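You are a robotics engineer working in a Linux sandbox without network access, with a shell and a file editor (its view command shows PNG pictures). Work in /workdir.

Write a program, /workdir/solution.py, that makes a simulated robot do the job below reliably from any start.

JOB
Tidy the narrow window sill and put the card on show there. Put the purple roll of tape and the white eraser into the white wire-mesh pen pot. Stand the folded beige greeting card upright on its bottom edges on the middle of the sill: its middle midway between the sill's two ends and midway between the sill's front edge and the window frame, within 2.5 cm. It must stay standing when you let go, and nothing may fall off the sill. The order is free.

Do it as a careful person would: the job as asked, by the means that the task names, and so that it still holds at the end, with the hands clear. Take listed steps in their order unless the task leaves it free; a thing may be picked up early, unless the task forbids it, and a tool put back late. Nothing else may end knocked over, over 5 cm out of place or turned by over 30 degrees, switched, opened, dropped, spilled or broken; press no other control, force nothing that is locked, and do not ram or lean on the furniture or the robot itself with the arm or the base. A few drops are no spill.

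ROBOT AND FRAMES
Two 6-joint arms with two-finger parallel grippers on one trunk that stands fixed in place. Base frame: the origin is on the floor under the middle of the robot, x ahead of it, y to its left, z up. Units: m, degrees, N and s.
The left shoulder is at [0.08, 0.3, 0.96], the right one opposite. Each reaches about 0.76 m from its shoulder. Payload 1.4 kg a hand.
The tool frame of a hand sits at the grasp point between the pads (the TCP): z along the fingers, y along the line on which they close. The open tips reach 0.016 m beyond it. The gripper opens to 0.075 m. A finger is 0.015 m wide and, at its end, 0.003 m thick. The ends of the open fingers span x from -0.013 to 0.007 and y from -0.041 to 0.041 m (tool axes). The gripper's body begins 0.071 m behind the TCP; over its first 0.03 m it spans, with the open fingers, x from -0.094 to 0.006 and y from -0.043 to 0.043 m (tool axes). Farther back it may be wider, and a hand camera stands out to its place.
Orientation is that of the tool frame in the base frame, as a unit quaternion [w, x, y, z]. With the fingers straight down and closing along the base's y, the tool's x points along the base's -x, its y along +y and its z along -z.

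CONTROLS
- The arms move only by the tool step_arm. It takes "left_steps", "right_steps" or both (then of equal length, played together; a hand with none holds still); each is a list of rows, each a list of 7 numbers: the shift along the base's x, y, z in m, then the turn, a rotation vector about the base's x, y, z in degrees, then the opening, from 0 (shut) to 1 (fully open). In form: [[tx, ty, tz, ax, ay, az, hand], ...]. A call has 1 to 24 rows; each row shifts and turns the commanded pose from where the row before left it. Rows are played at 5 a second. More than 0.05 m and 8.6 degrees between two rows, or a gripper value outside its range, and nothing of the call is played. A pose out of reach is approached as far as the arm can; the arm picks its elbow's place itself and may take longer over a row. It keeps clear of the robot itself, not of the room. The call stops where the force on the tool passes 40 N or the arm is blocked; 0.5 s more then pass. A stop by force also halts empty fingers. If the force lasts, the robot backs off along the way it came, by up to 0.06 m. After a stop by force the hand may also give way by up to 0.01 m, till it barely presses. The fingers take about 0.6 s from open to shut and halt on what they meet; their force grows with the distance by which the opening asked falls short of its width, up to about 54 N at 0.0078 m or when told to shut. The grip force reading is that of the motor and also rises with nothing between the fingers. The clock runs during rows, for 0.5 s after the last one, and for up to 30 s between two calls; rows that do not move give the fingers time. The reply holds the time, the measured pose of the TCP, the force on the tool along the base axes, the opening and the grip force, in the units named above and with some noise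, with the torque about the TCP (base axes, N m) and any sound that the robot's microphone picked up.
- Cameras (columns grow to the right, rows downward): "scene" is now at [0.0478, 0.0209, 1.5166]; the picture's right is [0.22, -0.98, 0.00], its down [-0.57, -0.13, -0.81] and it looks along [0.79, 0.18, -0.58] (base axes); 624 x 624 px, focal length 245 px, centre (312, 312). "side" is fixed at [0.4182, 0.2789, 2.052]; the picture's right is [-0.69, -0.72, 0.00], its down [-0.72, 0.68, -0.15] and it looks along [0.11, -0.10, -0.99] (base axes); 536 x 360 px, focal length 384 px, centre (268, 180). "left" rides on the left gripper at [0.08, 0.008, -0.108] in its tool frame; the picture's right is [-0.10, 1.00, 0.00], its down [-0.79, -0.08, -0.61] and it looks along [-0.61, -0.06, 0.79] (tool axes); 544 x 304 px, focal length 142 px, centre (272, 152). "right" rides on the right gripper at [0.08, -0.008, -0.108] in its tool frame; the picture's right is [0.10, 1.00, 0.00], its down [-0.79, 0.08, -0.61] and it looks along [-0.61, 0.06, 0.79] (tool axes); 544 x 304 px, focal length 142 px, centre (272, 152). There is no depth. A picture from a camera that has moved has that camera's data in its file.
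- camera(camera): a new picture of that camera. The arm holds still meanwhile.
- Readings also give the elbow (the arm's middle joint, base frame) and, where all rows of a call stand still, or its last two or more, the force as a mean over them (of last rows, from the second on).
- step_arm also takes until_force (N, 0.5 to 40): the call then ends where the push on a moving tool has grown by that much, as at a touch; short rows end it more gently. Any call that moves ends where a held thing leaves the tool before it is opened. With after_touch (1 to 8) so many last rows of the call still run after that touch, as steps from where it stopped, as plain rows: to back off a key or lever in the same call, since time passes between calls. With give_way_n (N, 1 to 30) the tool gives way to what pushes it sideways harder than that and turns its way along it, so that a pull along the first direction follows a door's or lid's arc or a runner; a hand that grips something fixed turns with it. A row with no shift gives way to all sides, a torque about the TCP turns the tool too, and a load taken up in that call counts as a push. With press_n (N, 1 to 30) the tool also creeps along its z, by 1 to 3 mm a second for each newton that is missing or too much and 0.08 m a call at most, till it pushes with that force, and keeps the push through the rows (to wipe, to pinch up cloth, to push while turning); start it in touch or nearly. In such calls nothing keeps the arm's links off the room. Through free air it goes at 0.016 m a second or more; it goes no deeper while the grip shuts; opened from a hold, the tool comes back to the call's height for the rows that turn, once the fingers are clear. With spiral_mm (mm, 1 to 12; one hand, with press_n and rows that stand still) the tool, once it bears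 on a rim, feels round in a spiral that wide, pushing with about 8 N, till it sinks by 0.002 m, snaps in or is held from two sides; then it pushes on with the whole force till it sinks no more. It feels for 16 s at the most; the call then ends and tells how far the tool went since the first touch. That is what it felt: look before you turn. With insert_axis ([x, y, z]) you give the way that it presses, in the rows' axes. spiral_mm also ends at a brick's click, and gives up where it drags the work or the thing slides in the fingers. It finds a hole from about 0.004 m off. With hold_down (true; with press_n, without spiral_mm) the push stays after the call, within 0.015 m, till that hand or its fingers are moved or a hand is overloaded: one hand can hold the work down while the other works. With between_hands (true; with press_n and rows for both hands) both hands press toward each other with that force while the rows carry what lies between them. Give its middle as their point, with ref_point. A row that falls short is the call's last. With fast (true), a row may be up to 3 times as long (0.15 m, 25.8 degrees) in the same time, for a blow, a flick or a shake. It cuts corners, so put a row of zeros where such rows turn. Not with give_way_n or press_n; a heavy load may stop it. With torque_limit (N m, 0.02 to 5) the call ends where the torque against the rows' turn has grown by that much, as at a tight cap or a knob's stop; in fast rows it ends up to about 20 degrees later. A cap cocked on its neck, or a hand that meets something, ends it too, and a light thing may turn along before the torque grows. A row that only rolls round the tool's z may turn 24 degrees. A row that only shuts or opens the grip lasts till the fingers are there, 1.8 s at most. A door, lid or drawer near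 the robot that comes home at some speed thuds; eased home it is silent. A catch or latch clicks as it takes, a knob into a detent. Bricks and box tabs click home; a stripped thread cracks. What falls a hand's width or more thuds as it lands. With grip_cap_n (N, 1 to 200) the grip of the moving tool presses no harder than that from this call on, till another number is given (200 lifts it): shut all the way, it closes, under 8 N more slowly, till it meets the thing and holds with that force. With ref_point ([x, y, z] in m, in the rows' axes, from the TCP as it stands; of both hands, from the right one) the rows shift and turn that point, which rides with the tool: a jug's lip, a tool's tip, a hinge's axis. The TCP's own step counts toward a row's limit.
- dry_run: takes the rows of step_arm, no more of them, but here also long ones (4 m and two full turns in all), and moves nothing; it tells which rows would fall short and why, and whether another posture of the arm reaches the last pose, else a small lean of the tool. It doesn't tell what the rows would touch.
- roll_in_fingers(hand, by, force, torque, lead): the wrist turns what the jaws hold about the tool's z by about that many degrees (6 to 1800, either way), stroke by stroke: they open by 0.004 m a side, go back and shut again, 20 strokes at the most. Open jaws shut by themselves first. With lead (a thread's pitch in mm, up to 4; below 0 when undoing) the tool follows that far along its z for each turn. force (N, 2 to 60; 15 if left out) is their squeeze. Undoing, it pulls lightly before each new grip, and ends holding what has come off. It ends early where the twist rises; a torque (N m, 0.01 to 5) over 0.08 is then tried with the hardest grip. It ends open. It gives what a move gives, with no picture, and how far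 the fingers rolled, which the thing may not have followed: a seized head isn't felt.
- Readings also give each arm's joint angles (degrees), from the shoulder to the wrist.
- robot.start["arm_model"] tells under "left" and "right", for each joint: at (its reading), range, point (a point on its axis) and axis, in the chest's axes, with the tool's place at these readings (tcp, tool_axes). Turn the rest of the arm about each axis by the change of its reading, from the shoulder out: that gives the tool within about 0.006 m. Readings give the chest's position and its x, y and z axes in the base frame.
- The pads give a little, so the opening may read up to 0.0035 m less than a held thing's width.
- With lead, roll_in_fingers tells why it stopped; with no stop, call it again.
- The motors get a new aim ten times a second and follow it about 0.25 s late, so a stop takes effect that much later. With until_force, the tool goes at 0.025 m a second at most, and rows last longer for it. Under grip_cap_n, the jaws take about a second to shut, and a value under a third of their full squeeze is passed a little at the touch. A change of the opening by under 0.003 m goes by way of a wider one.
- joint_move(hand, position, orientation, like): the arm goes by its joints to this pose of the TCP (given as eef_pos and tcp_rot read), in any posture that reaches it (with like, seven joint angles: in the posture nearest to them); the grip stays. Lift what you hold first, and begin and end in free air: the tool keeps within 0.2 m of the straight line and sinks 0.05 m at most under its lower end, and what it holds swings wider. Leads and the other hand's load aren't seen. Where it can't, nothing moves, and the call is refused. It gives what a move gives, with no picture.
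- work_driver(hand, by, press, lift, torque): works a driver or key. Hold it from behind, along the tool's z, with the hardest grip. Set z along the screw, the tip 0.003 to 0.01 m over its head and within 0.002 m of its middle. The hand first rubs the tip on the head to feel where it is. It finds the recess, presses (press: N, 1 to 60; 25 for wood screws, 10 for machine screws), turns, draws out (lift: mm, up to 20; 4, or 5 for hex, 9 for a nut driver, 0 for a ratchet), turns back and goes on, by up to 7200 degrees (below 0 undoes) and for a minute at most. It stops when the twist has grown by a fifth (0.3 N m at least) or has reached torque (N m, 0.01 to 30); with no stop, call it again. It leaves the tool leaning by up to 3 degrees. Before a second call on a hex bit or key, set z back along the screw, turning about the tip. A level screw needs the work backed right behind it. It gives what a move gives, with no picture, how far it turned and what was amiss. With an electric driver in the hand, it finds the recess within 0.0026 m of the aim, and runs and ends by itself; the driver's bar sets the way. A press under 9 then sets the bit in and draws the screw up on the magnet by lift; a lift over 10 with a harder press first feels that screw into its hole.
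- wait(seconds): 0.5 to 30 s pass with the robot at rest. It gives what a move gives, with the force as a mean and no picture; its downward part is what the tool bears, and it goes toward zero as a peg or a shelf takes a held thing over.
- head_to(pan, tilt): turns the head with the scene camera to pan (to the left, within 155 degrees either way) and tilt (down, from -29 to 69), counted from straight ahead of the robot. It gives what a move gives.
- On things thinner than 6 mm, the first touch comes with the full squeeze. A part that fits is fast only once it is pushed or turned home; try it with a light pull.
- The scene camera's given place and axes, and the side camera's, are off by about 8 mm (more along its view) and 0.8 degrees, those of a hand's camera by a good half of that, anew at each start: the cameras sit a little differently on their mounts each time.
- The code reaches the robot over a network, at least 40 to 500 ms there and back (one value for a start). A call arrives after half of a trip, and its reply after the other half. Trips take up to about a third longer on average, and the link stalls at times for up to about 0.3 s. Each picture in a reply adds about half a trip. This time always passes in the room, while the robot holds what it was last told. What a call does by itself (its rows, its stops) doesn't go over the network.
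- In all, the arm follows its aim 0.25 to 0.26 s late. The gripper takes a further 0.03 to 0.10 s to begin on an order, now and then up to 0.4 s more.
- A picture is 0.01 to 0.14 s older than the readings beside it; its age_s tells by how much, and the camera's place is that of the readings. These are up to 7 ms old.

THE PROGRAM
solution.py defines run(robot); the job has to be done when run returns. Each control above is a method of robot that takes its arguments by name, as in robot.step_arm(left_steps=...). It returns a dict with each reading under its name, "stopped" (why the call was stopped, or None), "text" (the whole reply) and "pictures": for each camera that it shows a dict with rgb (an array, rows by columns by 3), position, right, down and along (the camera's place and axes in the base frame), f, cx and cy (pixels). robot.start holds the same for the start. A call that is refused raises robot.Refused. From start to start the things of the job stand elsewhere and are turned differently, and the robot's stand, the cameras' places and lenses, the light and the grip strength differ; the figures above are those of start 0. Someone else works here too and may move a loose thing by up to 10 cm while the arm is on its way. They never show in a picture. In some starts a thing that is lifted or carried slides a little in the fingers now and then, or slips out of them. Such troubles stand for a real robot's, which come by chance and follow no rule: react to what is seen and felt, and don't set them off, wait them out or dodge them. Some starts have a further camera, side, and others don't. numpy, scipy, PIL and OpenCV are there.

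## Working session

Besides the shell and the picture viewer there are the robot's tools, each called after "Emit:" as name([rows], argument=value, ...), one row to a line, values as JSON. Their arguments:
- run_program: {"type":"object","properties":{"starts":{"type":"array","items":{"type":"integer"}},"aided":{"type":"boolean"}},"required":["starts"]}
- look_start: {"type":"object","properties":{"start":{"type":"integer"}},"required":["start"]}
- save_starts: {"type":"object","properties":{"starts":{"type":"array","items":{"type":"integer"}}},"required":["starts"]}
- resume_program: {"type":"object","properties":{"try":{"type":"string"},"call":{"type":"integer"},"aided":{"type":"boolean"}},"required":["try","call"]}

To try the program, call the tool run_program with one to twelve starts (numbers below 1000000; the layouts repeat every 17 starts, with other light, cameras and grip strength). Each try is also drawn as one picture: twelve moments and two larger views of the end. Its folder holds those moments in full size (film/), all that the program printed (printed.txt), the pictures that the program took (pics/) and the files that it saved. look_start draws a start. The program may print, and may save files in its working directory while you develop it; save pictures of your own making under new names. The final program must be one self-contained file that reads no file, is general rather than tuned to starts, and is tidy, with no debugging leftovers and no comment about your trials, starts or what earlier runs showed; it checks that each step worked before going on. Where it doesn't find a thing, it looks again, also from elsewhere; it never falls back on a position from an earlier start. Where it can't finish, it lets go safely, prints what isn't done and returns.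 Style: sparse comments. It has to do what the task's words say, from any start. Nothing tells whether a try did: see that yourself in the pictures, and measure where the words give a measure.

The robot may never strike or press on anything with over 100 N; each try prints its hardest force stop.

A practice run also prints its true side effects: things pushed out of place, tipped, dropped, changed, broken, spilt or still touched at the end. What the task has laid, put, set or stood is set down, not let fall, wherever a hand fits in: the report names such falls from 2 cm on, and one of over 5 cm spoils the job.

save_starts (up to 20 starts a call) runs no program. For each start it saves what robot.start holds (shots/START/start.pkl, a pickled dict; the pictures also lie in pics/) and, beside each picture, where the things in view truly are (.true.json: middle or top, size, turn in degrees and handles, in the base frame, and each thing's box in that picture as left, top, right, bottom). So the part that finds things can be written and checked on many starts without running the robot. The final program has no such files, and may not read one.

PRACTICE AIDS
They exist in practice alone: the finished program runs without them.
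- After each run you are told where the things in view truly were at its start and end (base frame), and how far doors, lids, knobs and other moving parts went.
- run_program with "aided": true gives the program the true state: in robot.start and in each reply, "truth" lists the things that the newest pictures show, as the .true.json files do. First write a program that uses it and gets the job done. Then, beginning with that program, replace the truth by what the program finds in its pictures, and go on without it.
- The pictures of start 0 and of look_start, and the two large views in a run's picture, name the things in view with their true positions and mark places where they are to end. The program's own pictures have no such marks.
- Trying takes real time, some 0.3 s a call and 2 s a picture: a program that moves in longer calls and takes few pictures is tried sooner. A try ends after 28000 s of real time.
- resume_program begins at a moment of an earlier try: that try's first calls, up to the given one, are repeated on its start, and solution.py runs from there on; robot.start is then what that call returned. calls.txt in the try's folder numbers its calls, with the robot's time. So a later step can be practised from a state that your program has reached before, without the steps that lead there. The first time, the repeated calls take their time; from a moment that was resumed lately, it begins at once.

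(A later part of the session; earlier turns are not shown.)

```bash
cd /workdir && ls && cat mk.sh && cat src/a_geo.py src/b_view.py
```

```text
E.npy
VS.pkl
VS2.pkl
ba.py
e1.py
e2.py
e3.py
explib.py
fing.py
kin.py
mk.sh
mont.py
pics
prep.py
runs
shots
sol.py
solution.py
src
start0
summ.py
tomo.py
tperc.py
util.py
v
vis0.py
vis1.py
vis2.py
cat src/*.py > sol.py
"""Puts the tape roll and the eraser into the pen pot and stands the card on the middle of the sill.

Every picture is located against the window's edges, which also corrects the arms' readings.
Places are kept in the sill's frame: axes as the base's, origin on the middle of the sill's top.
"""
import cv2
import numpy as np
from scipy.spatial.transform import Rotation

UP = np.array([0.0, 0.0, 1.0])


def turn(vector):
    return Rotation.from_rotvec(vector).as_matrix()


def turn_of(R):
    return Rotation.from_matrix(R).as_rotvec()


def aim(heading, tilt):
    """Tool axes with the fingers tilted from straight down toward a heading (degrees)."""
    angles = np.stack(np.broadcast_arrays(heading, 180.0 - np.asarray(tilt)), -1)
    return Rotation.from_euler('ZY', angles, degrees=True).as_matrix()


def unit(v):
    return v / (np.linalg.norm(v, axis=-1, keepdims=True) + 1e-12)


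def grid(*axes):
    return np.stack(np.meshgrid(*axes, indexing='ij'), -1).reshape(-1, len(axes)).astype(float)


def steps(reach, step):
    n = int(reach / step + 1e-6)
    return np.arange(-n, n + 1) * step


def arc(radius, z, start=0, end=360, n=16):
    a = np.radians(np.linspace(start, end, n + 1))
    return np.c_[radius * np.cos(a), radius * np.sin(a), np.full(n + 1, z)]


def chop(points, n=1):
    """Cuts each leg of a polyline into n strokes (start, end)."""
    P = np.asarray(points, float)
    Q = np.concatenate([np.linspace(a, b, n + 1)[:-1] for a, b in zip(P, P[1:])] + [P[-1:]])
    return np.stack([Q[:-1], Q[1:]], 1)


def climb(score, x, step, halvings=5):
    """Pattern search for the nearest peak of a score that takes a batch of rows."""
    x, step = np.array(x, float), np.array(step, float)
    moves = grid(*[[0, -1, 1] if s else [0] for s in step])
    for _ in range(40):
        s = score(x + moves * step)
        i = s.argmax()
        x = x + moves[i] * step
        if i == 0:
            step, halvings = step / 2, halvings - 1
            if not halvings:
                break
    return x, s[i]


# ---------------------------------------------------------------- pictures

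SILL_FRONT, SILL_HALF, FRAME_X = -0.0575, 0.694, 0.085
# Long edges of the window: axis (1 y, 2 z), x, z or y, from, to, brighter side (0 either).
WINDOW_EDGES = np.array([
    [1, -.0556, -.0058, -.68, .68, 1],
    [1, .0878, .0463, .04, .60, 1],
    [1, .1140, .0479, .05, .59, -1],
    [1, .1387, .0496, .05, .59, 1],
    [1, .0669, .0355, -.64, -.02, 1],
    [1, .0684, .0952, -.56, -.09, 1],
    [1, .0978, .0990, -.55, -.09, -1],
    [2, .0795, .6627, .02, .60, 1],
    [2, .0820, .6163, .06, .60, 1],
    [2, .1071, .6141, .07, .60, -1],
    [2, .1297, .6118, .07, .60, 1],
    [2, .1332, .0333, .07, .60, -1],
    [2, .1141, .0265, .07, .60, 1],
    [2, .0681, -.0768, .12, .60, 1],
    [2, .0999, -.5696, .12, .60, 1],
    [2, .1206, -.5649, .12, .60, -1],
    [2, .0765, -.0080, .05, .60, 0],
])
# Outline of one fully open finger as its own hand camera sees it (tool axes).
FINGER_OUTLINE = np.array([[-.035, .0385, -.022], [-.003, .0371, .012], [.004, .0392, .0186],
                           [.005, .0413, .0181], [.007, .0425, -.002], [.007, .0541, -.035]])


def sample(image, uv):
    m = uv.reshape(-1, 2).astype(np.float32)
    n = len(m)
    m = np.concatenate([m, np.zeros((512 - n % 512, 2), np.float32)]).reshape(-1, 512, 2)
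    out = cv2.remap(image, m, None, cv2.INTER_LINEAR, borderMode=cv2.BORDER_CONSTANT)
    return out.reshape((-1,) + image.shape[2:])[:n].reshape(uv.shape[:-1] + image.shape[2:])


def slopes(image, sigma):
    b = cv2.GaussianBlur(image, (0, 0), sigma)
    return np.dstack([cv2.Sobel(b, -1, 1, 0), cv2.Sobel(b, -1, 0, 1)]) / 8


class View:
    """A picture with its camera's place p and axes R (columns right, down, along)."""

    def __init__(self, picture):
        self.rgb, self.f = picture['rgb'], picture['f']
        self.centre = np.array([picture['cx'], picture['cy']]) - 0.5
        self.p = np.array(picture['position'], float)
        self.R = turn(turn_of(np.c_[picture['right'], picture['down'], picture['along']]))
        self.light = np.log(self.rgb.astype(np.float32).mean(2) + 25)
        self.slope = slopes(self.light, 0.7)
        self.free = np.ones(self.light.shape, np.float32)

    def pixel(self, P):
        d = ((P - self.p).reshape(-1, 3) @ self.R).reshape(np.shape(P))
        return np.clip(self.centre + self.f * d[..., :2] / np.maximum(d[..., 2:], 1e-4), -9999, 9999)

    def ray(self, uv):
        return unit(np.concatenate([(uv - self.centre) / self.f, np.ones(uv.shape[:-1] + (1,))], -1) @ self.R.T)

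    def trace(self, strokes):
        """Middle, right-hand normal and length of strokes in the picture."""
        uv = self.pixel(strokes)
        t = uv[..., 1, :] - uv[..., 0, :]
        length = np.hypot(t[..., 0], t[..., 1]) + 1e-6
        return uv[..., 0, :] + t / 2, t[..., ::-1] * [-1, 1] / length[..., None], length

    def hide(self, P, margin=2):
        """Takes the hull of these points out of the search."""
        P = P[(P - self.p) @ self.R[:, 2] > 0.01]
        if len(P) > 2:
            hull = cv2.convexHull(self.pixel(P).round().astype(np.int32))
            cv2.fillConvexPoly(self.free, hull, 0)
            cv2.polylines(self.free, [hull], True, 0, 2 * margin)

    def mount(self):
        """Finds the camera's shift on its mount from the open fingers; the view is in tool axes."""
        strokes = np.r_[chop(FINGER_OUTLINE, 6), chop((FINGER_OUTLINE * [1, -1, 1])[::-1], 6)]

        def score(shifts):
            uv, n, length = self.trace(strokes - shifts[:, None, None])
            w = np.sqrt(length)
            return (np.tanh(-(sample(self.slope, uv) * n).sum(-1) / 0.25) * w).sum(1) / w.sum(1)

        shifts = grid(steps(.014, .0015), steps(.014, .0015), steps(.021, .003)) @ self.R.T
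        return climb(score, shifts[score(shifts).argmax()], [.001] * 3)

    def square_up(self, span):
        """Turns the camera by up to span degrees till the picture's lines run along y and z."""
        grey = np.clip((self.light - 3.2) * 105, 0, 255).astype(np.uint8)
        lines = cv2.createLineSegmentDetector(0, 1.0, 0.6, 0.8).detect(cv2.GaussianBlur(grey, (0, 0), 0.7))[0]
        if lines is None:
            return
        lines = lines.reshape(-1, 2, 2)
        length = np.linalg.norm(lines[:, 0] - lines[:, 1], axis=1)
        keep = (length > 16) & (sample(self.free, lines.mean(1)) > 0.5)
        lines, length = lines[keep], length[keep]
        normals = unit(np.cross(self.ray(lines[:, 0]), self.ray(lines[:, 1])))
        sigma, span = 0.002 + 0.25 / length, np.radians(span)
        turns = grid(*[steps(span, span / 6)] * 3)
        miss = np.abs(turn(turns)[:, 1:] @ normals.T).min(1)
        votes = (length * np.exp(-0.5 * (miss / (sigma + span / 6)) ** 2)).sum(1)
        D = turn(turns[(votes * np.exp(-0.08 * (turns ** 2).sum(1) / span ** 2)).argmax()])
        for slack in (3, 3, 2, 2, 1, 1, 1):
            m = normals @ D.T
            axes = np.eye(3)[1 + np.abs(m[:, 1:]).argmin(1)]
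            r, J = (m * axes).sum(1), np.cross(m, axes)
            w = 1 / sigma ** 2 / (1 + (r / (slack * sigma)) ** 2) ** 2
            prior = 4 / span ** 2
            D = turn(-np.linalg.solve(J.T * w @ J + prior * np.eye(3), J.T * w @ r + prior * turn_of(D))) @ D
        self.R = D @ self.R

    def window_edges(self, gap):
        for k, (axis, x, other, low, high, _) in enumerate(WINDOW_EDGES):
            t = np.linspace(low, high, 700)
            P = grid([x], t, [other]) if axis == 1 else grid([x], [other], t)
            uv = self.pixel(P)
            keep = ((P - self.p) @ self.R[:, 2] > 0.03) & (sample(self.free, uv) > 0.99)
            keep &= (uv > 3).all(1) & (uv < np.array(self.free.shape[::-1]) - 4).all(1)
            if keep.sum() > 3:
                P, uv = P[keep], uv[keep]
                i = np.unique(np.linalg.norm(uv - uv[0], axis=1) // gap, return_index=True)[1]
                if len(i) > 3:
                    yield k, P[i], unit(uv[-1] - uv[0])[::-1] * [-1, 1]

    def slide(self, span, step):
        """Shifts the camera by up to span to where the window's edges fit best."""
        offsets = [steps(s, step) for s in span]
        votes = [np.zeros((len(offsets[0]), len(offsets[i]))) for i in (2, 1)]
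        for k, P, n in self.window_edges(8):
            axis, side = int(WINDOW_EDGES[k, 0]), WINDOW_EDGES[k, 5]
            if side:
                d = grid(*[[0] if i == axis else offsets[i] for i in range(3)])
                g = sample(self.slope, self.pixel(P - d[:, None])) @ n
                votes[axis - 1] += np.tanh(side * g / 0.08).sum(1).reshape(votes[axis - 1].shape) / (len(P) + 8)
        shifts = grid(*offsets)
        total = (votes[0][:, None, :] + votes[1][:, :, None]).ravel() - 0.5 * ((shifts / span) ** 2).sum(1)
        self.p = self.p + shifts[total.argmax()]

    def edge_misses(self, reach):
        """For each window edge: how far off it is seen, weights, and derivatives by the camera's pose."""
        along = steps(reach, 0.5)
        for k, P, n in self.window_edges(5):
            side, uv, j = WINDOW_EDGES[k, 5], self.pixel(P), np.arange(len(P))
            g = sample(self.slope, uv[:, None] + along[:, None] * n) @ n
            g = cv2.blur(g * side if side else np.abs(g), (1, 3))
            i = np.clip((g * np.exp(-0.5 * (along / reach) ** 2)).argmax(1), 1, len(along) - 2)
            a, b, c = g[j, i - 1], g[j, i], g[j, i + 1]
            peak = (b >= a) & (b >= c) & (b > 0.008)
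            miss = np.where(peak, along[i] + 0.25 * (a - c) / np.minimum(a - 2 * b + c, -1e-6), 0)
            weight = peak * np.tanh(b / 0.04) ** 2 * (25 if side else 8) / (len(P) + 10)
            J = np.stack([(self.pixel(P + 1e-4 * e) - uv) @ n for e in np.eye(3)], 1) / 1e-4
            yield k, miss, weight, np.c_[-J, np.cross(J, P - self.p)]

    def locate(self, span, turn_span):
        """Fits the camera's pose to the window; returns the fit's covariance and its support."""
        self.square_up(turn_span)
        self.slide(np.array(span, float), max(0.002, max(span) / 45))
        p0, R0 = self.p, self.R
        H = prior = np.diag([0.012 ** -2] * 3 + [0.005 ** -2] * 3)
        support = 0
        for reach, slack in ((3, 1.5), (2.5, 1), (2, 0.7), (2, 0.7)):
            rows = list(self.edge_misses(reach))
            if not rows:
                break
            miss, weight, J = (np.concatenate([row[i] for row in rows]) for i in (1, 2, 3))
            x, drift = np.zeros(6), np.r_[self.p - p0, turn_of(self.R @ R0.T)]
            for _ in range(3):
                w = weight / (1 + ((miss - J @ x) / slack) ** 2) ** 2
                H = J.T * w @ J + prior
                x = np.linalg.solve(H, J.T * w @ miss - prior @ drift)
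            self.p, self.R, support = self.p + x[:3], turn(x[3:]) @ self.R, w.sum() / 25
        return np.linalg.inv(H), support

    def prepare(self):
        """Colour against the white of the sill, and sharp edges other than the window's own."""
        r, g, b = cv2.split(np.log(cv2.GaussianBlur(self.rgb.astype(np.float32), (0, 0), 0.8) + 20))
        chroma = np.dstack([r - b, (r + b) / 2 - g])
        top = self.rgb.max(2).astype(np.float32)
        ys = steps(0.6, 0.01)
        uv = self.pixel(np.r_[grid(np.arange(-.05, .08, .02), ys, [0]), grid([FRAME_X], ys, [.015, .03])])
        usable = (np.abs(sample(top, uv) - 140) < 100) & (sample(self.free, uv) > 0.5)
        white = np.median(sample(chroma, uv)[usable] if usable.sum() > 10 else chroma.reshape(-1, 2), 0)
        self.chroma = (chroma - white) * np.clip((254 - top[..., None]) / 20, 0, 1)
        band = np.zeros(top.shape, np.uint8)
        for x, z in ((SILL_FRONT, -.004), (SILL_FRONT + .003, 0), (FRAME_X, 0)):
            P = grid([x], ys, [z])
            line = self.pixel(P[(P - self.p) @ self.R[:, 2] > 0.02]).round().astype(np.int32)
            cv2.polylines(band, [line], False, 1, 3)
        uv = grid(*map(np.arange, top.shape))[:, ::-1].reshape(top.shape + (2,))
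        across = unit((np.cross(self.ray(uv), [0, 1, 0]) @ self.R)[..., :2]).astype(np.float32)
        soft = slopes(self.light, 3.5)
        self.sharp = []
        for sigma, gain in ((0.7, 1.0), (1.4, 1.7)):
            g = (slopes(self.light, sigma) - soft) * gain
            self.sharp.append(g - band[..., None] * (g * across).sum(-1, keepdims=True) * across)
```

```bash
cd /workdir && cat src/c_things.py tperc.py
```

```text
# ---------------------------------------------------------------- things

class Thing:
    """A shape, with poses (x, y, yaw) on the sill or (x, y, yaw, z, roll, pitch) anywhere.

    Strokes of side 1 run anticlockwise round something darker; of side 0, they are any edge.
    """
    yaws, softness, colour_weight = [0.0], 0.04, 0.0

    def frames(self, poses, eye=None):
        poses = np.atleast_2d(poses)
        full = np.zeros((len(poses), 6))
        full[:, :poses.shape[1]] = poses
        if len(self.yaws) == 1 and eye is not None:
            full[:, 2] = np.arctan2(full[:, 1] - eye[1], full[:, 0] - eye[0])
        return Rotation.from_euler('ZXY', full[:, [2, 4, 5]]).as_matrix(), full[:, [0, 1, 3]]

    def place(self, points, pose):
        R, t = self.frames(pose)
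        return points @ R[0].T + t[0]

    def shown(self, eyes):
        return np.ones((len(eyes), len(self.side))), self.side

    def colour(self, view, R, t):
        uv = view.pixel(self.spots @ R.transpose(0, 2, 1) + t[:, None])
        seen = sample(view.free, uv)
        return (self.tint(sample(view.chroma, uv)) * seen).sum(1) / (seen.sum(1) + 0.15 * len(self.spots))

    def score(self, view, poses, coarse=False):
        R, t = self.frames(poses, view.p)
        strokes = self.strokes.reshape(-1, 3) @ R.transpose(0, 2, 1) + t[:, None]
        uv, n, length = view.trace(strokes.reshape(len(R), -1, 2, 3))
        weight, side = self.shown(((view.p - t)[:, None] @ R)[:, 0])
        g = sample(view.sharp[coarse], uv)
        across = g[..., 0] * n[..., 0] + g[..., 1] * n[..., 1]
        along = np.abs(g[..., 0] * n[..., 1] - g[..., 1] * n[..., 0])
        fit = np.where(side > 0, across, 0.6 * np.abs(across)) - 0.5 * along
        fit = fit / (np.abs(fit) + self.softness)
        weight = weight * np.minimum(length, 15)
        seen = weight * sample(view.free, uv)
        edges = (np.maximum(fit, fit / 2) * seen).sum(1) / (0.7 * seen.sum(1) + 0.3 * weight.sum(1) + 1e-6)
        return edges + (self.colour_weight * self.colour(view, R, t) if self.colour_weight else 0)

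    def promising(self, view, places):
        R, t = self.frames(places, view.p)
        match = self.colour(view, R, t)
        return match > max(0.15, 0.5 * match.max())

    def find(self, view, low=-SILL_HALF, high=SILL_HALF):
        """The best pose on the sill between two y, and its score."""
        places = grid(np.arange(SILL_FRONT + 0.004, FRAME_X - 0.008, 0.004),
                      np.arange(max(low, 0.04 - SILL_HALF), min(high, SILL_HALF - 0.04), 0.004), [0])
        places = places[self.promising(view, places)]
        if not len(places):
            return None, 0.0
        poses = (places[:, None] + np.outer(self.yaws, [0, 0, 1])).reshape(-1, 3)
        scores = np.concatenate([self.score(view, poses[i:i + 3000], True) for i in range(0, len(poses), 3000)])
        found = []
        for _ in range(6):
            pose = poses[scores.argmax()]
            scores[np.linalg.norm((poses - pose) * [1, 1, 0.03], axis=1) < 0.012] = -9
            step = [.002, .002, .06 * (len(self.yaws) > 1)]
            pose = climb(lambda X: self.score(view, X, True), pose, step, 2)[0]
            found.append(climb(lambda X: self.score(view, X), pose, np.array(step) / 2, 3))
        return max(found, key=lambda f: f[1])


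def wall(radius, height):
    """Outline of the near wall of a cylinder that is seen along +x."""
    near = arc(radius, 0, 98, 262, 8)
    return np.r_[chop(near), chop([near[-1], near[-1] + height * UP], 3),
                 chop(near[::-1] + height * UP), chop([near[0] + height * UP, near[0]], 3)]


def sides(*groups):
    return (np.concatenate([g for g, _ in groups]),
            np.concatenate([np.full(len(g), side) for g, side in groups]))


class Tape(Thing):
    name, radius, height, colour_weight, softness = 'tape roll', 0.021, 0.02, 0.5, 0.08
    strokes, side = sides((wall(radius, height), 1), (chop(arc(.0148, height, n=12)), 1),
                          (chop(arc(radius, height, -80, 80, 6)), 0))
    spots = np.r_[arc(radius, .006, 120, 240, 9), arc(radius, .014, 115, 245, 9), arc(.018, height, n=8)]
    hull = np.r_[arc(radius, 0), arc(radius, height)]

    def tint(self, c):
        return np.tanh(c[..., 1] / 0.06)


class Stamp(Thing):
    name, radius, height, colour_weight, softness = 'stamp', 0.035, 0.078, 1.0, 0.2
    strokes, side = sides((wall(.012, .07), 0))
    spots = np.r_[grid([-.012, .012], [-.026, -.012, .012, .026], [.008]), grid([0], [0], [.03, .05, .07])]
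    hull = np.r_[grid([-.018, .018], [-.034, .034], [0, .02]), arc(.017, .06, n=8), arc(.012, .08, n=8)]

    def frames(self, poses, eye=None):
        return super().frames(poses)

    def tint(self, c):
        return np.clip((c[..., 0] - 0.35) / 0.25, 0, 1)


class Pot(Thing):
    name, radius, height, softness = 'pen pot', 0.04, 0.098, 0.03
    strokes, side = sides((chop(arc(radius, height, -100, 100, 12)), 0), (chop(arc(.037, height, n=20)), 0),
                          (chop(arc(radius, .092, 100, 260, 10)), 0), (chop(arc(radius, 0, 95, 265, 12)), 1),
                          (chop(arc(radius, .007, n=20)), 0),
                          (chop([[-.004, -.0385, .01], [-.004, -.0385, .09]], 8), 0),
                          (chop([[-.004, .0385, .09], [-.004, .0385, .01]], 8), 0))
    hull = np.r_[arc(radius, 0), arc(radius, height)]

    def promising(self, view, places):
        return (places[:, 0] < FRAME_X - 0.03) & (sample(view.free, view.pixel(places + 0.05 * UP)) > 0)


class Eraser(Thing):
    name, yaws, softness = 'eraser', np.radians(np.arange(-90, 90, 10)), 0.04

    def __init__(self, width=0.022, height=0.012):
        self.size = np.array([0.062, width, height])
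        corners = np.array([[1, 1, 0], [-1, 1, 0], [-1, -1, 0], [1, -1, 0]]) * self.size / 2
        self.hull = np.r_[corners, corners + height * UP]
        strokes, face, kind = [], [], []
        for k in range(4):
            a, b, h, n = corners[k], corners[(k + 1) % 4], height * UP, 3 if k % 2 else 6
            for j, part in enumerate((chop([a, b], n), chop([b + h, a + h], n), chop([b, b + h]))):
                strokes.append(part)
                face += [k] * len(part)
                kind += [j] * len(part)
        self.strokes, self.face, self.kind = np.concatenate(strokes), np.array(face), np.array(kind)

    def shown(self, eyes):
        x, y = eyes[:, 0], eyes[:, 1]
        facing = np.c_[y, -x, -y, x] > self.size[[1, 0, 1, 0]] / 2
        own, beside = facing[:, self.face], facing[:, (self.face + 1) % 4]
        weight = np.choose(self.kind, [own, np.where(own, 1, 0.7), own != beside])
        return weight, own

    def promising(self, view, places):
        busy = np.linalg.norm(view.sharp[1], axis=2) * view.free
        busy = cv2.dilate(cv2.GaussianBlur(busy, (0, 0), 1), np.ones((5, 5), np.uint8))
        spots = np.r_[arc(.012, .006, n=6), arc(.03, .006, n=12)]
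        level = sample(busy, view.pixel(places[:, None] + spots)).max(1)
        return (level > 0.01) & (sample(view.free, view.pixel(places + .006 * UP)) > 0)


class Card(Thing):
    """At yaw 0 the rear panel runs along y and the fold is on the right."""
    name, yaws, height, colour_weight = 'card', np.radians(np.arange(-180, 180, 8)), 0.148, 0.6
    rear, fold, front = np.array([[.028, .0525, 0], [.028, -.0525, 0], [-.028, .0365, 0]])
    hull = np.r_[[rear, fold, front], [rear, fold, front] + height * UP]
    strokes, side = sides((chop([fold, rear, rear + height * UP, fold + height * UP], 7), 0),
                          (chop([fold, front, front + height * UP, fold + height * UP, fold], 7), 0))
    spots = np.r_[grid([0], [.12, .5, .88], [.02, .07, .13]) @ [UP, rear - fold, UP],
                  grid([0], [.12, .5, .88], [.02, .07, .13]) @ [UP, front - fold, UP]] + fold

    def tint(self, c):
        return np.clip(np.minimum(c[..., 0] / 0.15, (0.75 - c[..., 0]) / 0.15), 0, 1) * np.clip(-c[..., 1] / 0.02, 0, 1)

    def shown(self, eyes):
        middles, seen = self.strokes.mean(1), True
        for edge in (self.rear, self.front):
            along = unit(edge - self.fold)
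            normal = np.cross(along, UP)
            a, b = (middles - self.fold) @ normal, ((eyes - self.fold) @ normal)[:, None]
            hit = middles + (a / (a - b + 1e-9))[..., None] * (eyes[:, None] - middles) - self.fold
            seen = seen & ~((a * b < 0) & (np.abs(a) > 1e-4) & (np.abs(hit @ along - .0525) < .0525)
                            & (hit[..., 2] < self.height))
        return seen, self.side

    def promising(self, view, places):
        return super().promising(view, places) & (np.round(places[:, :2] / 0.004).sum(1) % 2 == 0)


TAPE, STAMP, POT, ERASER, CARD = Tape(), Stamp(), Pot(), Eraser(), Card()


from util import *
import sol,time,os
from sol import *
NAMES={'tape roll':'washi tape roll','stamp':'rubber stamp','pen pot':'pen pot','eraser':'eraser','card':'greeting card'}
def truth(v,th):
    t=v['T'].get(NAMES[th.name])
    if t is None:return None
    o=np.array(v['T']['window sill']['top'])
    return np.r_[(np.array(t['centre'])-o)[:2],np.radians(t['yaw']-90) if th is CARD else np.radians(t['yaw']) if th is ERASER else 0]
def hide_hand(V,t,R,w):
    for s in(1,-1):
        F=np.array([[.007,0,.018],[-.005,0,.016],[.007,.004,.016],[.007,.027,-.062],[.007,0,-.07],[-.06,0,-.04],[-.06,.02,-.07]])
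        V.hide(((F+[0,w/2,0])*[1,s,1])@R.T+t)
    V.hide(grid([-.1,.009],[-.046,.046],[-.062,-.1])@R.T+t)
    V.hide(grid([-.07,-.012],[-.032,.032],[-.1,-.2])@R.T+t)
_m={}
def located(v):
    V=View(v['p']);o=np.array(v['T']['window sill']['top']);V.p=V.p-o
    if v['cam'] in('left','right'):
        h=v['cam']
        if (v['run'],h) not in _m:
            s=pickle.load(open(f"runs/{v['run']}/log.pkl",'rb'))[0][1]
            t,R=hp(s,h);M=View(s['pictures'][h]);M.p=(M.p-t)@R;M.R=R.T@M.R;_m[v['run'],h]=M.mount()[0]
        t,R=hp(v['r'],h);t=t-o
        V.p=V.p+R@_m[v['run'],h];hide_hand(V,t,R,v['r'][h+'_grip_width'])
        V.p0,V.R0=V.p,V.R
        V.C,V.q=V.locate([.02]*3,9)
    else:
        V.p0,V.R0=V.p,V.R
        V.C,V.q=V.locate([.12,.2,.06],3)
    return V
def allviews(*pre):
    return [v for run in sorted(os.listdir('runs')) if run.startswith(pre) for v in views(run)]
def draw(V,found,s=2):
    p=dict(rgb=V.rgb,position=V.p,right=V.R[:,0],down=V.R[:,1],along=V.R[:,2],f=V.f,cx=V.centre[0]+.5,cy=V.centre[1]+.5)
    W=[]
    for th,x in found:
        R,t=th.frames(x,V.p);w,_=th.shown(((V.p-t)[:,None]@R)[:,0]);W+=list((th.strokes@R[0].T+t[0])[w[0]>0])
    return overlay(p,W,s)
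if __name__=='__main__':
    R={};tt={}
    for v in allviews(*sys.argv[1:]):
        V=located(v);V.prepare()
        for th in(STAMP,CARD,TAPE,POT,ERASER):
            g=truth(v,th)
            if g is None:continue
            want=v['cam']=='scene' or v['tag']=='survey' and th is not STAMP or th.name.split()[-1 if th is POT else 0]==v['tag']
            if want:
                t=time.time();x,s=th.find(V) if v['cam']=='scene' else th.find(V,g[1]-.13,g[1]+.13);tt[th.name]=max(tt.get(th.name,0),time.time()-t)
                e=np.full(3,99.) if x is None else (x-g)*[1000,1000,57.3]
                e[2]=(e[2]+90)%180-90 if th is ERASER else (e[2]+180)%360-180
                R.setdefault((th.name,v['tag']),[]).append((v['run'][9:],e,s))
            if v['cam']=='scene' and th is not TAPE and x is not None: g=x
            if th is not TAPE or 1: V.hide(th.place(th.hull,g)) if (th is not STAMP or v['cam']=='scene') and not (th is POT and 0) else None
    for k,r in sorted(R.items()):
        E=np.array([a[1] for a in r]);ok=np.linalg.norm(E[:,:2],axis=1)<15
        print(k,'mean',E[ok].mean(0).round(1),'sd',E[ok].std(0).round(1),'score',np.percentile([a[2] for a in r],[0,10,50]).round(2),'bad',[(a[0],a[1].round().tolist(),round(float(a[2]),2)) for a,o in zip(r,ok) if not o or abs(a[1][2])>10])
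    print(tt)
```

```bash
cd /workdir && cat kin.py explib.py e3.py util.py mont.py ba.py prep.py
```

```text
import numpy as np
from scipy.spatial.transform import Rotation as Rot

def rotv(v):
    return Rot.from_rotvec(v).as_matrix()

def logr(R):
    return Rot.from_matrix(R).as_rotvec()

def aim(heading, tilt, bank=0.0):
    """Tool axes: fingers tilted by `tilt` from straight down toward `heading`."""
    return Rot.from_euler('ZXY', [heading, bank, 180 - tilt], degrees=True).as_matrix()

class Kin:
    def __init__(s, start, hand):
        m = start['arm_model'][hand]
        k = [0, 1, 3, 4, 5, 6]
        c = np.array(start['chest position'])
        s.at = np.radians(np.array(m['at'])[k])
        s.rng = np.radians(np.array(m['range'])[k])
        s.pt = np.array(m['point'])[k] + c
        s.ax = np.array(m['axis'])[k]
        s.ax /= np.linalg.norm(s.ax, axis=1)[:, None]
        s.tcp = np.array(m['tcp']) + c
        s.R = Rot.from_matrix(np.array(m['tool_axes']).T).as_matrix()
    def fk(s, q):
        R, t = np.eye(3), np.zeros(3)
        P, A = [], []
        for p, a, d in zip(s.pt, s.ax, q - s.at):
            P.append(R @ p + t); A.append(R @ a)
            r = rotv(a * d)
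            t = t + R @ (p - r @ p); R = R @ r
        return R @ s.tcp + t, R @ s.R, np.array(P), np.array(A)
    def ik(s, p, R, q=None):
        q = s.at.copy() if q is None else q.copy()
        for _ in range(60):
            t, r, P, A = s.fk(q)
            e = np.r_[p - t, 0.2 * logr(R @ r.T)]
            if np.linalg.norm(e) < 1e-4: break
            J = np.r_[np.cross(A, t - P).T, 0.2 * A.T]
            d = np.linalg.solve(J.T @ J + 1e-5 * np.eye(6), J.T @ e)
            q = np.clip(q + d * min(1, 0.4 / np.abs(d).max()), s.rng[:, 0], s.rng[:, 1])
        return q, np.linalg.norm(e)
import pickle, time
class Ex:
    verbose = True
    def __init__(s, robot):
        s.r = robot; s.last = robot.start; s.log = []
        s.K = {h: Kin(robot.start, h) for h in ('left', 'right')}
        s.open = {'left': 1.0, 'right': 1.0}
        s.log.append(('start', robot.start))
    def pose(s, h):
        q = s.last[h + '_tcp_rot']
        return np.array(s.last[h + '_eef_pos']), Rot.from_quat([*q[1:], q[0]]).as_matrix()
    def take(s, tag, r):
        s.log.append((tag, dict(r)))
        if 'left_eef_pos' in r or 'right_eef_pos' in r:
            s.last = {**s.last, **r}
        return r
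    def go(s, h, p, R=None, o=None, step=0.03, tag='go', **kw):
        p0, R0 = s.pose(h)
        R = R0 if R is None else R
        if o is not None: s.open[h] = o
        d = np.array(p) - p0; w = np.degrees(logr(R @ R0.T))
        n = int(max(1, np.ceil(np.linalg.norm(d) / step), np.ceil(np.linalg.norm(w) / 6)))
        n = min(n, 24)
        r = s.take(tag, s.r.step_arm(**{h + '_steps': [[*(d / n), *(w / n), s.open[h]]] * n}, **kw))
        p1, R1 = s.pose(h)
        if s.verbose: print(tag, h, np.round(p, 3), 'err', np.round(1000 * (p1 - p), 1), np.degrees(logr(R1 @ R.T)).round(1), 'F', r[h + '_force'], 'w', r[h + '_grip_width'], r[h + '_grasp_force'], r['stopped'], list(r.get('pictures', {})), r['clock'])
        return r
    def cam(s, c, tag='cam'):
        return s.take(tag, s.r.camera(camera=c))
    def save(s):
        pickle.dump(s.log, open('log.pkl', 'wb'))
def run(robot):
    E = Ex(robot); E.verbose = False
    try:
        E.go('left', (.25, .42, .84), aim(20, 0))
        E.go('right', (.25, -.42, .84), aim(-20, 0))
        E.take('head', robot.head_to(pan=0, tilt=40))
        r = E.cam('scene', 'scene')
        T = {t['name']: t for t in r['truth']}
        x0, y0, _ = T['window sill']['top']
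        pot, er, tp, cd = [np.array(T[n]['centre']) for n in ('pen pot', 'eraser', 'washi tape roll', 'greeting card')]
        E.go('left', (.32, .32, 1.05), aim(0, 30))
        E.go('left', (x0 - .13, y0 + .25, 1.10), aim(0, 30))
        E.cam('left', 'survey')
        E.go('left', (pot[0] - .03, pot[1], 1.11), aim(np.degrees(np.arctan2(pot[1] - .3, .5)), 55))
        E.cam('left', 'pot')
        E.go('left', (x0 - .08, er[1], 1.10), aim(0, 40))
        E.go('left', (min(er[0] - .03, x0), er[1], 1.02), aim(0, 42))
        E.cam('left', 'eraser')
        E.go('left', (x0 - .07, max(tp[1], 0), 1.06), aim(-20, 45))
        E.go('left', (min(tp[0] - .03, x0 - .01), max(tp[1], 0), 1.015), aim(-20, 48))
        E.cam('left', 'tape')
        u = np.array([-np.sin(np.radians(32)), np.cos(np.radians(32)), 0])
        edge = np.array([cd[0] - .028, cd[1] + .0365, 1.06])
        if cd[1] > -.2:
            E.go('left', edge + u * .12, aim(-50, 60), o=.6)
            E.go('left', edge + u * .06, aim(-58, 70))
            E.cam('left', 'card')
        else:
            E.go('left', (.35, .3, 1.08), aim(0, 40))
            E.go('right', (.32, -.32, 1.05), aim(0, 30))
            E.go('right', edge + u * .12 + [0, 0, .02], aim(-50, 55), o=.6)
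            E.cam('right', 'card')
            E.go('right', edge + u * .06, aim(-58, 65))
            E.cam('right', 'card')
    finally:
        E.save()
import pickle,json,glob,sys,numpy as np,cv2
from mont import mont
def load(i):
    s=pickle.load(open(f'shots/{i}/start.pkl','rb'))
    T={}
    for f in glob.glob(f'shots/{i}/pics/*.true.json'):
        for t in json.load(open(f))['things']: T[t['name']]=t
    return s,T
def proj(p,P):
    d=np.asarray(P,float)-p['position']
    z=d@p['along']
    return np.stack([p['cx']+p['f']*(d@p['right'])/z,p['cy']+p['f']*(d@p['down'])/z],-1)
def rect(p,z,x0,x1,y0,y1,res):
    xs=np.arange(x1,x0,-res);ys=np.arange(y1,y0,-res)
    X,Y=np.meshgrid(xs,ys,indexing='ij')
    uv=proj(p,np.stack([X,Y,np.full_like(X,z)],-1)).astype(np.float32)-0.5
    return cv2.remap(p['rgb'],uv[...,0],uv[...,1],cv2.INTER_CUBIC)
from scipy.spatial.transform import Rotation as Ro
np.set_printoptions(precision=4,suppress=True,linewidth=150)
def hp(r,h):
    q=r[h+'_tcp_rot'];return np.array(r[h+'_eef_pos']),Ro.from_quat([*q[1:],q[0]]).as_matrix()
def circ(c,r,z,n=32):
    a=np.linspace(0,2*np.pi,n+1);return np.c_[c[0]+r*np.cos(a),c[1]+r*np.sin(a),np.full(n+1,z)]
def wires(T):
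    W=[]
    x,y,z=T['window sill']['top']
    ys=np.linspace(y-.694,y+.694,60)
    for dx,dz in ((-.0575,0),(.085,0)): W.append(np.c_[np.full(60,x+dx),ys,np.full(60,z+dz)])
    for n,t in T.items():
        if 'size' not in t or 'centre' not in t: continue
        c=np.array(t['centre']);sz=np.array(t['size'])
        if n in('pen pot','washi tape roll'):
            for k in(-1,1):W.append(circ(c,sz[0]/2,c[2]+k*sz[2]/2))
        else:
            R=Ro.from_euler('z',t['yaw'],degrees=True).as_matrix()
            if n=='greeting card':
                B=np.array([[.0525,-.028],[-.0525,-.028],[.0365,.028]])
                for k in(-1,1):W.append(c+np.c_[B,np.full(3,k*.074)]@R.T)
                for b in B:W.append(c+np.array([[*b,-.074],[*b,.074]])@R.T)
            else:
                B=np.array([[1,1],[1,-1],[-1,-1],[-1,1],[1,1]])*sz[:2]/2
                for k in(-1,1)[:2 if n=='eraser' else 1]:W.append(c+np.c_[B,np.full(5,k*sz[2]/2)]@R.T)
    return W
def overlay(p,W,s=2,col=(0,255,0),im=None):
    if im is None: im=cv2.resize(p['rgb'][...,::-1],None,fx=s,fy=s,interpolation=cv2.INTER_CUBIC)
    for w in W:
        w=w[(w-p['position'])@p['along']>0.02]
        if len(w)>1:
            uv=(proj(p,w)*s-.5)*16
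            cv2.polylines(im,[np.clip(uv,-1e6,1e6).round().astype(np.int32)],False,col,1,cv2.LINE_AA,4)
    return im
def views(run):
    L=pickle.load(open(f'runs/{run}/log.pkl','rb'))
    T={t['name']:t for t in L[0][1].get('truth',[])};last=dict(L[0][1]);out=[]
    for tag,r in L[1:]:
        T={**T,**{t['name']:t for t in r.get('truth',[])}}
        if 'left_eef_pos' in r: last={**last,**r}
        for c,p in r.get('pictures',{}).items(): out.append(dict(tag=tag,cam=c,p=p,T=T,r=last,run=run))
    return out
import sys,cv2,numpy as np
def mont(files,cols,out,scale=1.0,labels=None):
    ims=[cv2.imread(f) if isinstance(f,str) else f for f in files]
    ims=[cv2.resize(i,None,fx=scale,fy=scale,interpolation=cv2.INTER_CUBIC if scale>1 else cv2.INTER_AREA) for i in ims]
    h=max(i.shape[0] for i in ims);w=max(i.shape[1] for i in ims)
    rows=(len(ims)+cols-1)//cols
    M=np.zeros((rows*h,cols*w,3),np.uint8)
    for k,i in enumerate(ims):
        if labels: cv2.putText(i,str(labels[k]),(4,16),0,0.5,(0,255,255),1)
        M[k//cols*h:k//cols*h+i.shape[0],k%cols*w:k%cols*w+i.shape[1]]=i
    cv2.imwrite(out,M)
if __name__=='__main__':
    mont(sys.argv[4:],int(sys.argv[2]),sys.argv[1],float(sys.argv[3]),[f[-26:] for f in sys.argv[4:]])
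from util import *;from vis1 import *
VS=[v for v in pickle.load(open('VS.pkl','rb')) if v['cam']!='side']
E=EDGES.copy()
for v in VS:
    v['V']=View(v['p'],v['cam']!='scene');v['p0']=v['pose'][0].copy();v['R0']=v['pose'][1].copy()
for it in range(8):
    n=len(E)*2;HH=np.eye(n)/.01**2;bb=-(E-EDGES)[:,1:3].ravel()/.01**2
    HH[-1,-1]=1e10
    stat=np.zeros((len(E),3))
    for v in VS:
        V=v['V']
        if it in(0,2,5):
            V.p,V.R=v['p0'].copy(),v['R0'].copy();v['s']=slide(V,v['o'],E,np.array([.021]*3),.0015 if it else .003)
        C,q=polish(V,v['o'],E,.01,.004);v['C']=C;v['q']=q
        W=np.diag([1/.007**2]*3+[1/.004**2]*3)
        Hc=W.copy();bc=-W@np.r_[V.p-v['p0'],logr(V.R@v['R0'].T)];Hx=np.zeros((6,n))
        for k,r,w,J,JL in measure(V,v['o'],E,2.5):
            u=w/.16/(1+(r/1.)**2)**2;s=slice(2*k,2*k+2)
            Hc+=J.T*u@J;bc+=J.T*u@r;Hx[:,s]+=J.T*u@JL;HH[s,s]+=JL.T*u@JL;bb[s]+=JL.T*u@r
            stat[k]+=[u.sum(),u@r**2,w.sum()/.16]
        Ci=np.linalg.inv(Hc);HH-=Hx.T@Ci@Hx;bb-=Hx.T@Ci@bc
    d=np.linalg.solve(HH,bb);E[:,1:3]+=d.reshape(-1,2);print(it,np.abs(d).max())
print(np.c_[E,np.sqrt(np.diag(np.linalg.inv(HH))).reshape(-1,2)*1000,stat[:,0]/len(VS),np.sqrt(stat[:,1]/stat[:,0]),stat[:,0]/stat[:,2]])
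np.save('E.npy',E)
for v in VS:
    V=v.pop('V');v['pose']=(V.p,V.R)
    if v['run'] in('004_start2','004_start8','004_start6','004_start14'):print(v['run'],v['tag'],((V.p-v['p0'])*1000).round(1),np.degrees(logr(V.R@v['R0'].T)).round(1),(np.sqrt(np.diag(v['C']))[:3]*1000).round(1),round(v['s'],1),round(v['q'],1))
pickle.dump(VS,open('VS2.pkl','wb'))
from util import *;from vis0 import *
import os
VS=[]
for run in sorted(os.listdir('runs')):
    if not run.startswith('004'): continue
    for v in views(run):
        V=View(v['p'],v['cam']!='scene');square_up(V,8 if v['cam']!='scene' else 3)
        v['pose']=(V.p.copy(),V.R.copy());v['o']=np.array(v['T']['window sill']['top']);VS.append(v)
for i in range(17):
    s,T=load(i)
    for c in ('side',):
        V=View(s['pictures'][c]);square_up(V,3)
        VS.append(dict(tag='side',cam=c,p=s['pictures'][c],T=T,run=str(i),pose=(V.p.copy(),V.R.copy()),o=np.array(T['window sill']['top'])))
pickle.dump(VS,open('VS.pkl','wb'))
```

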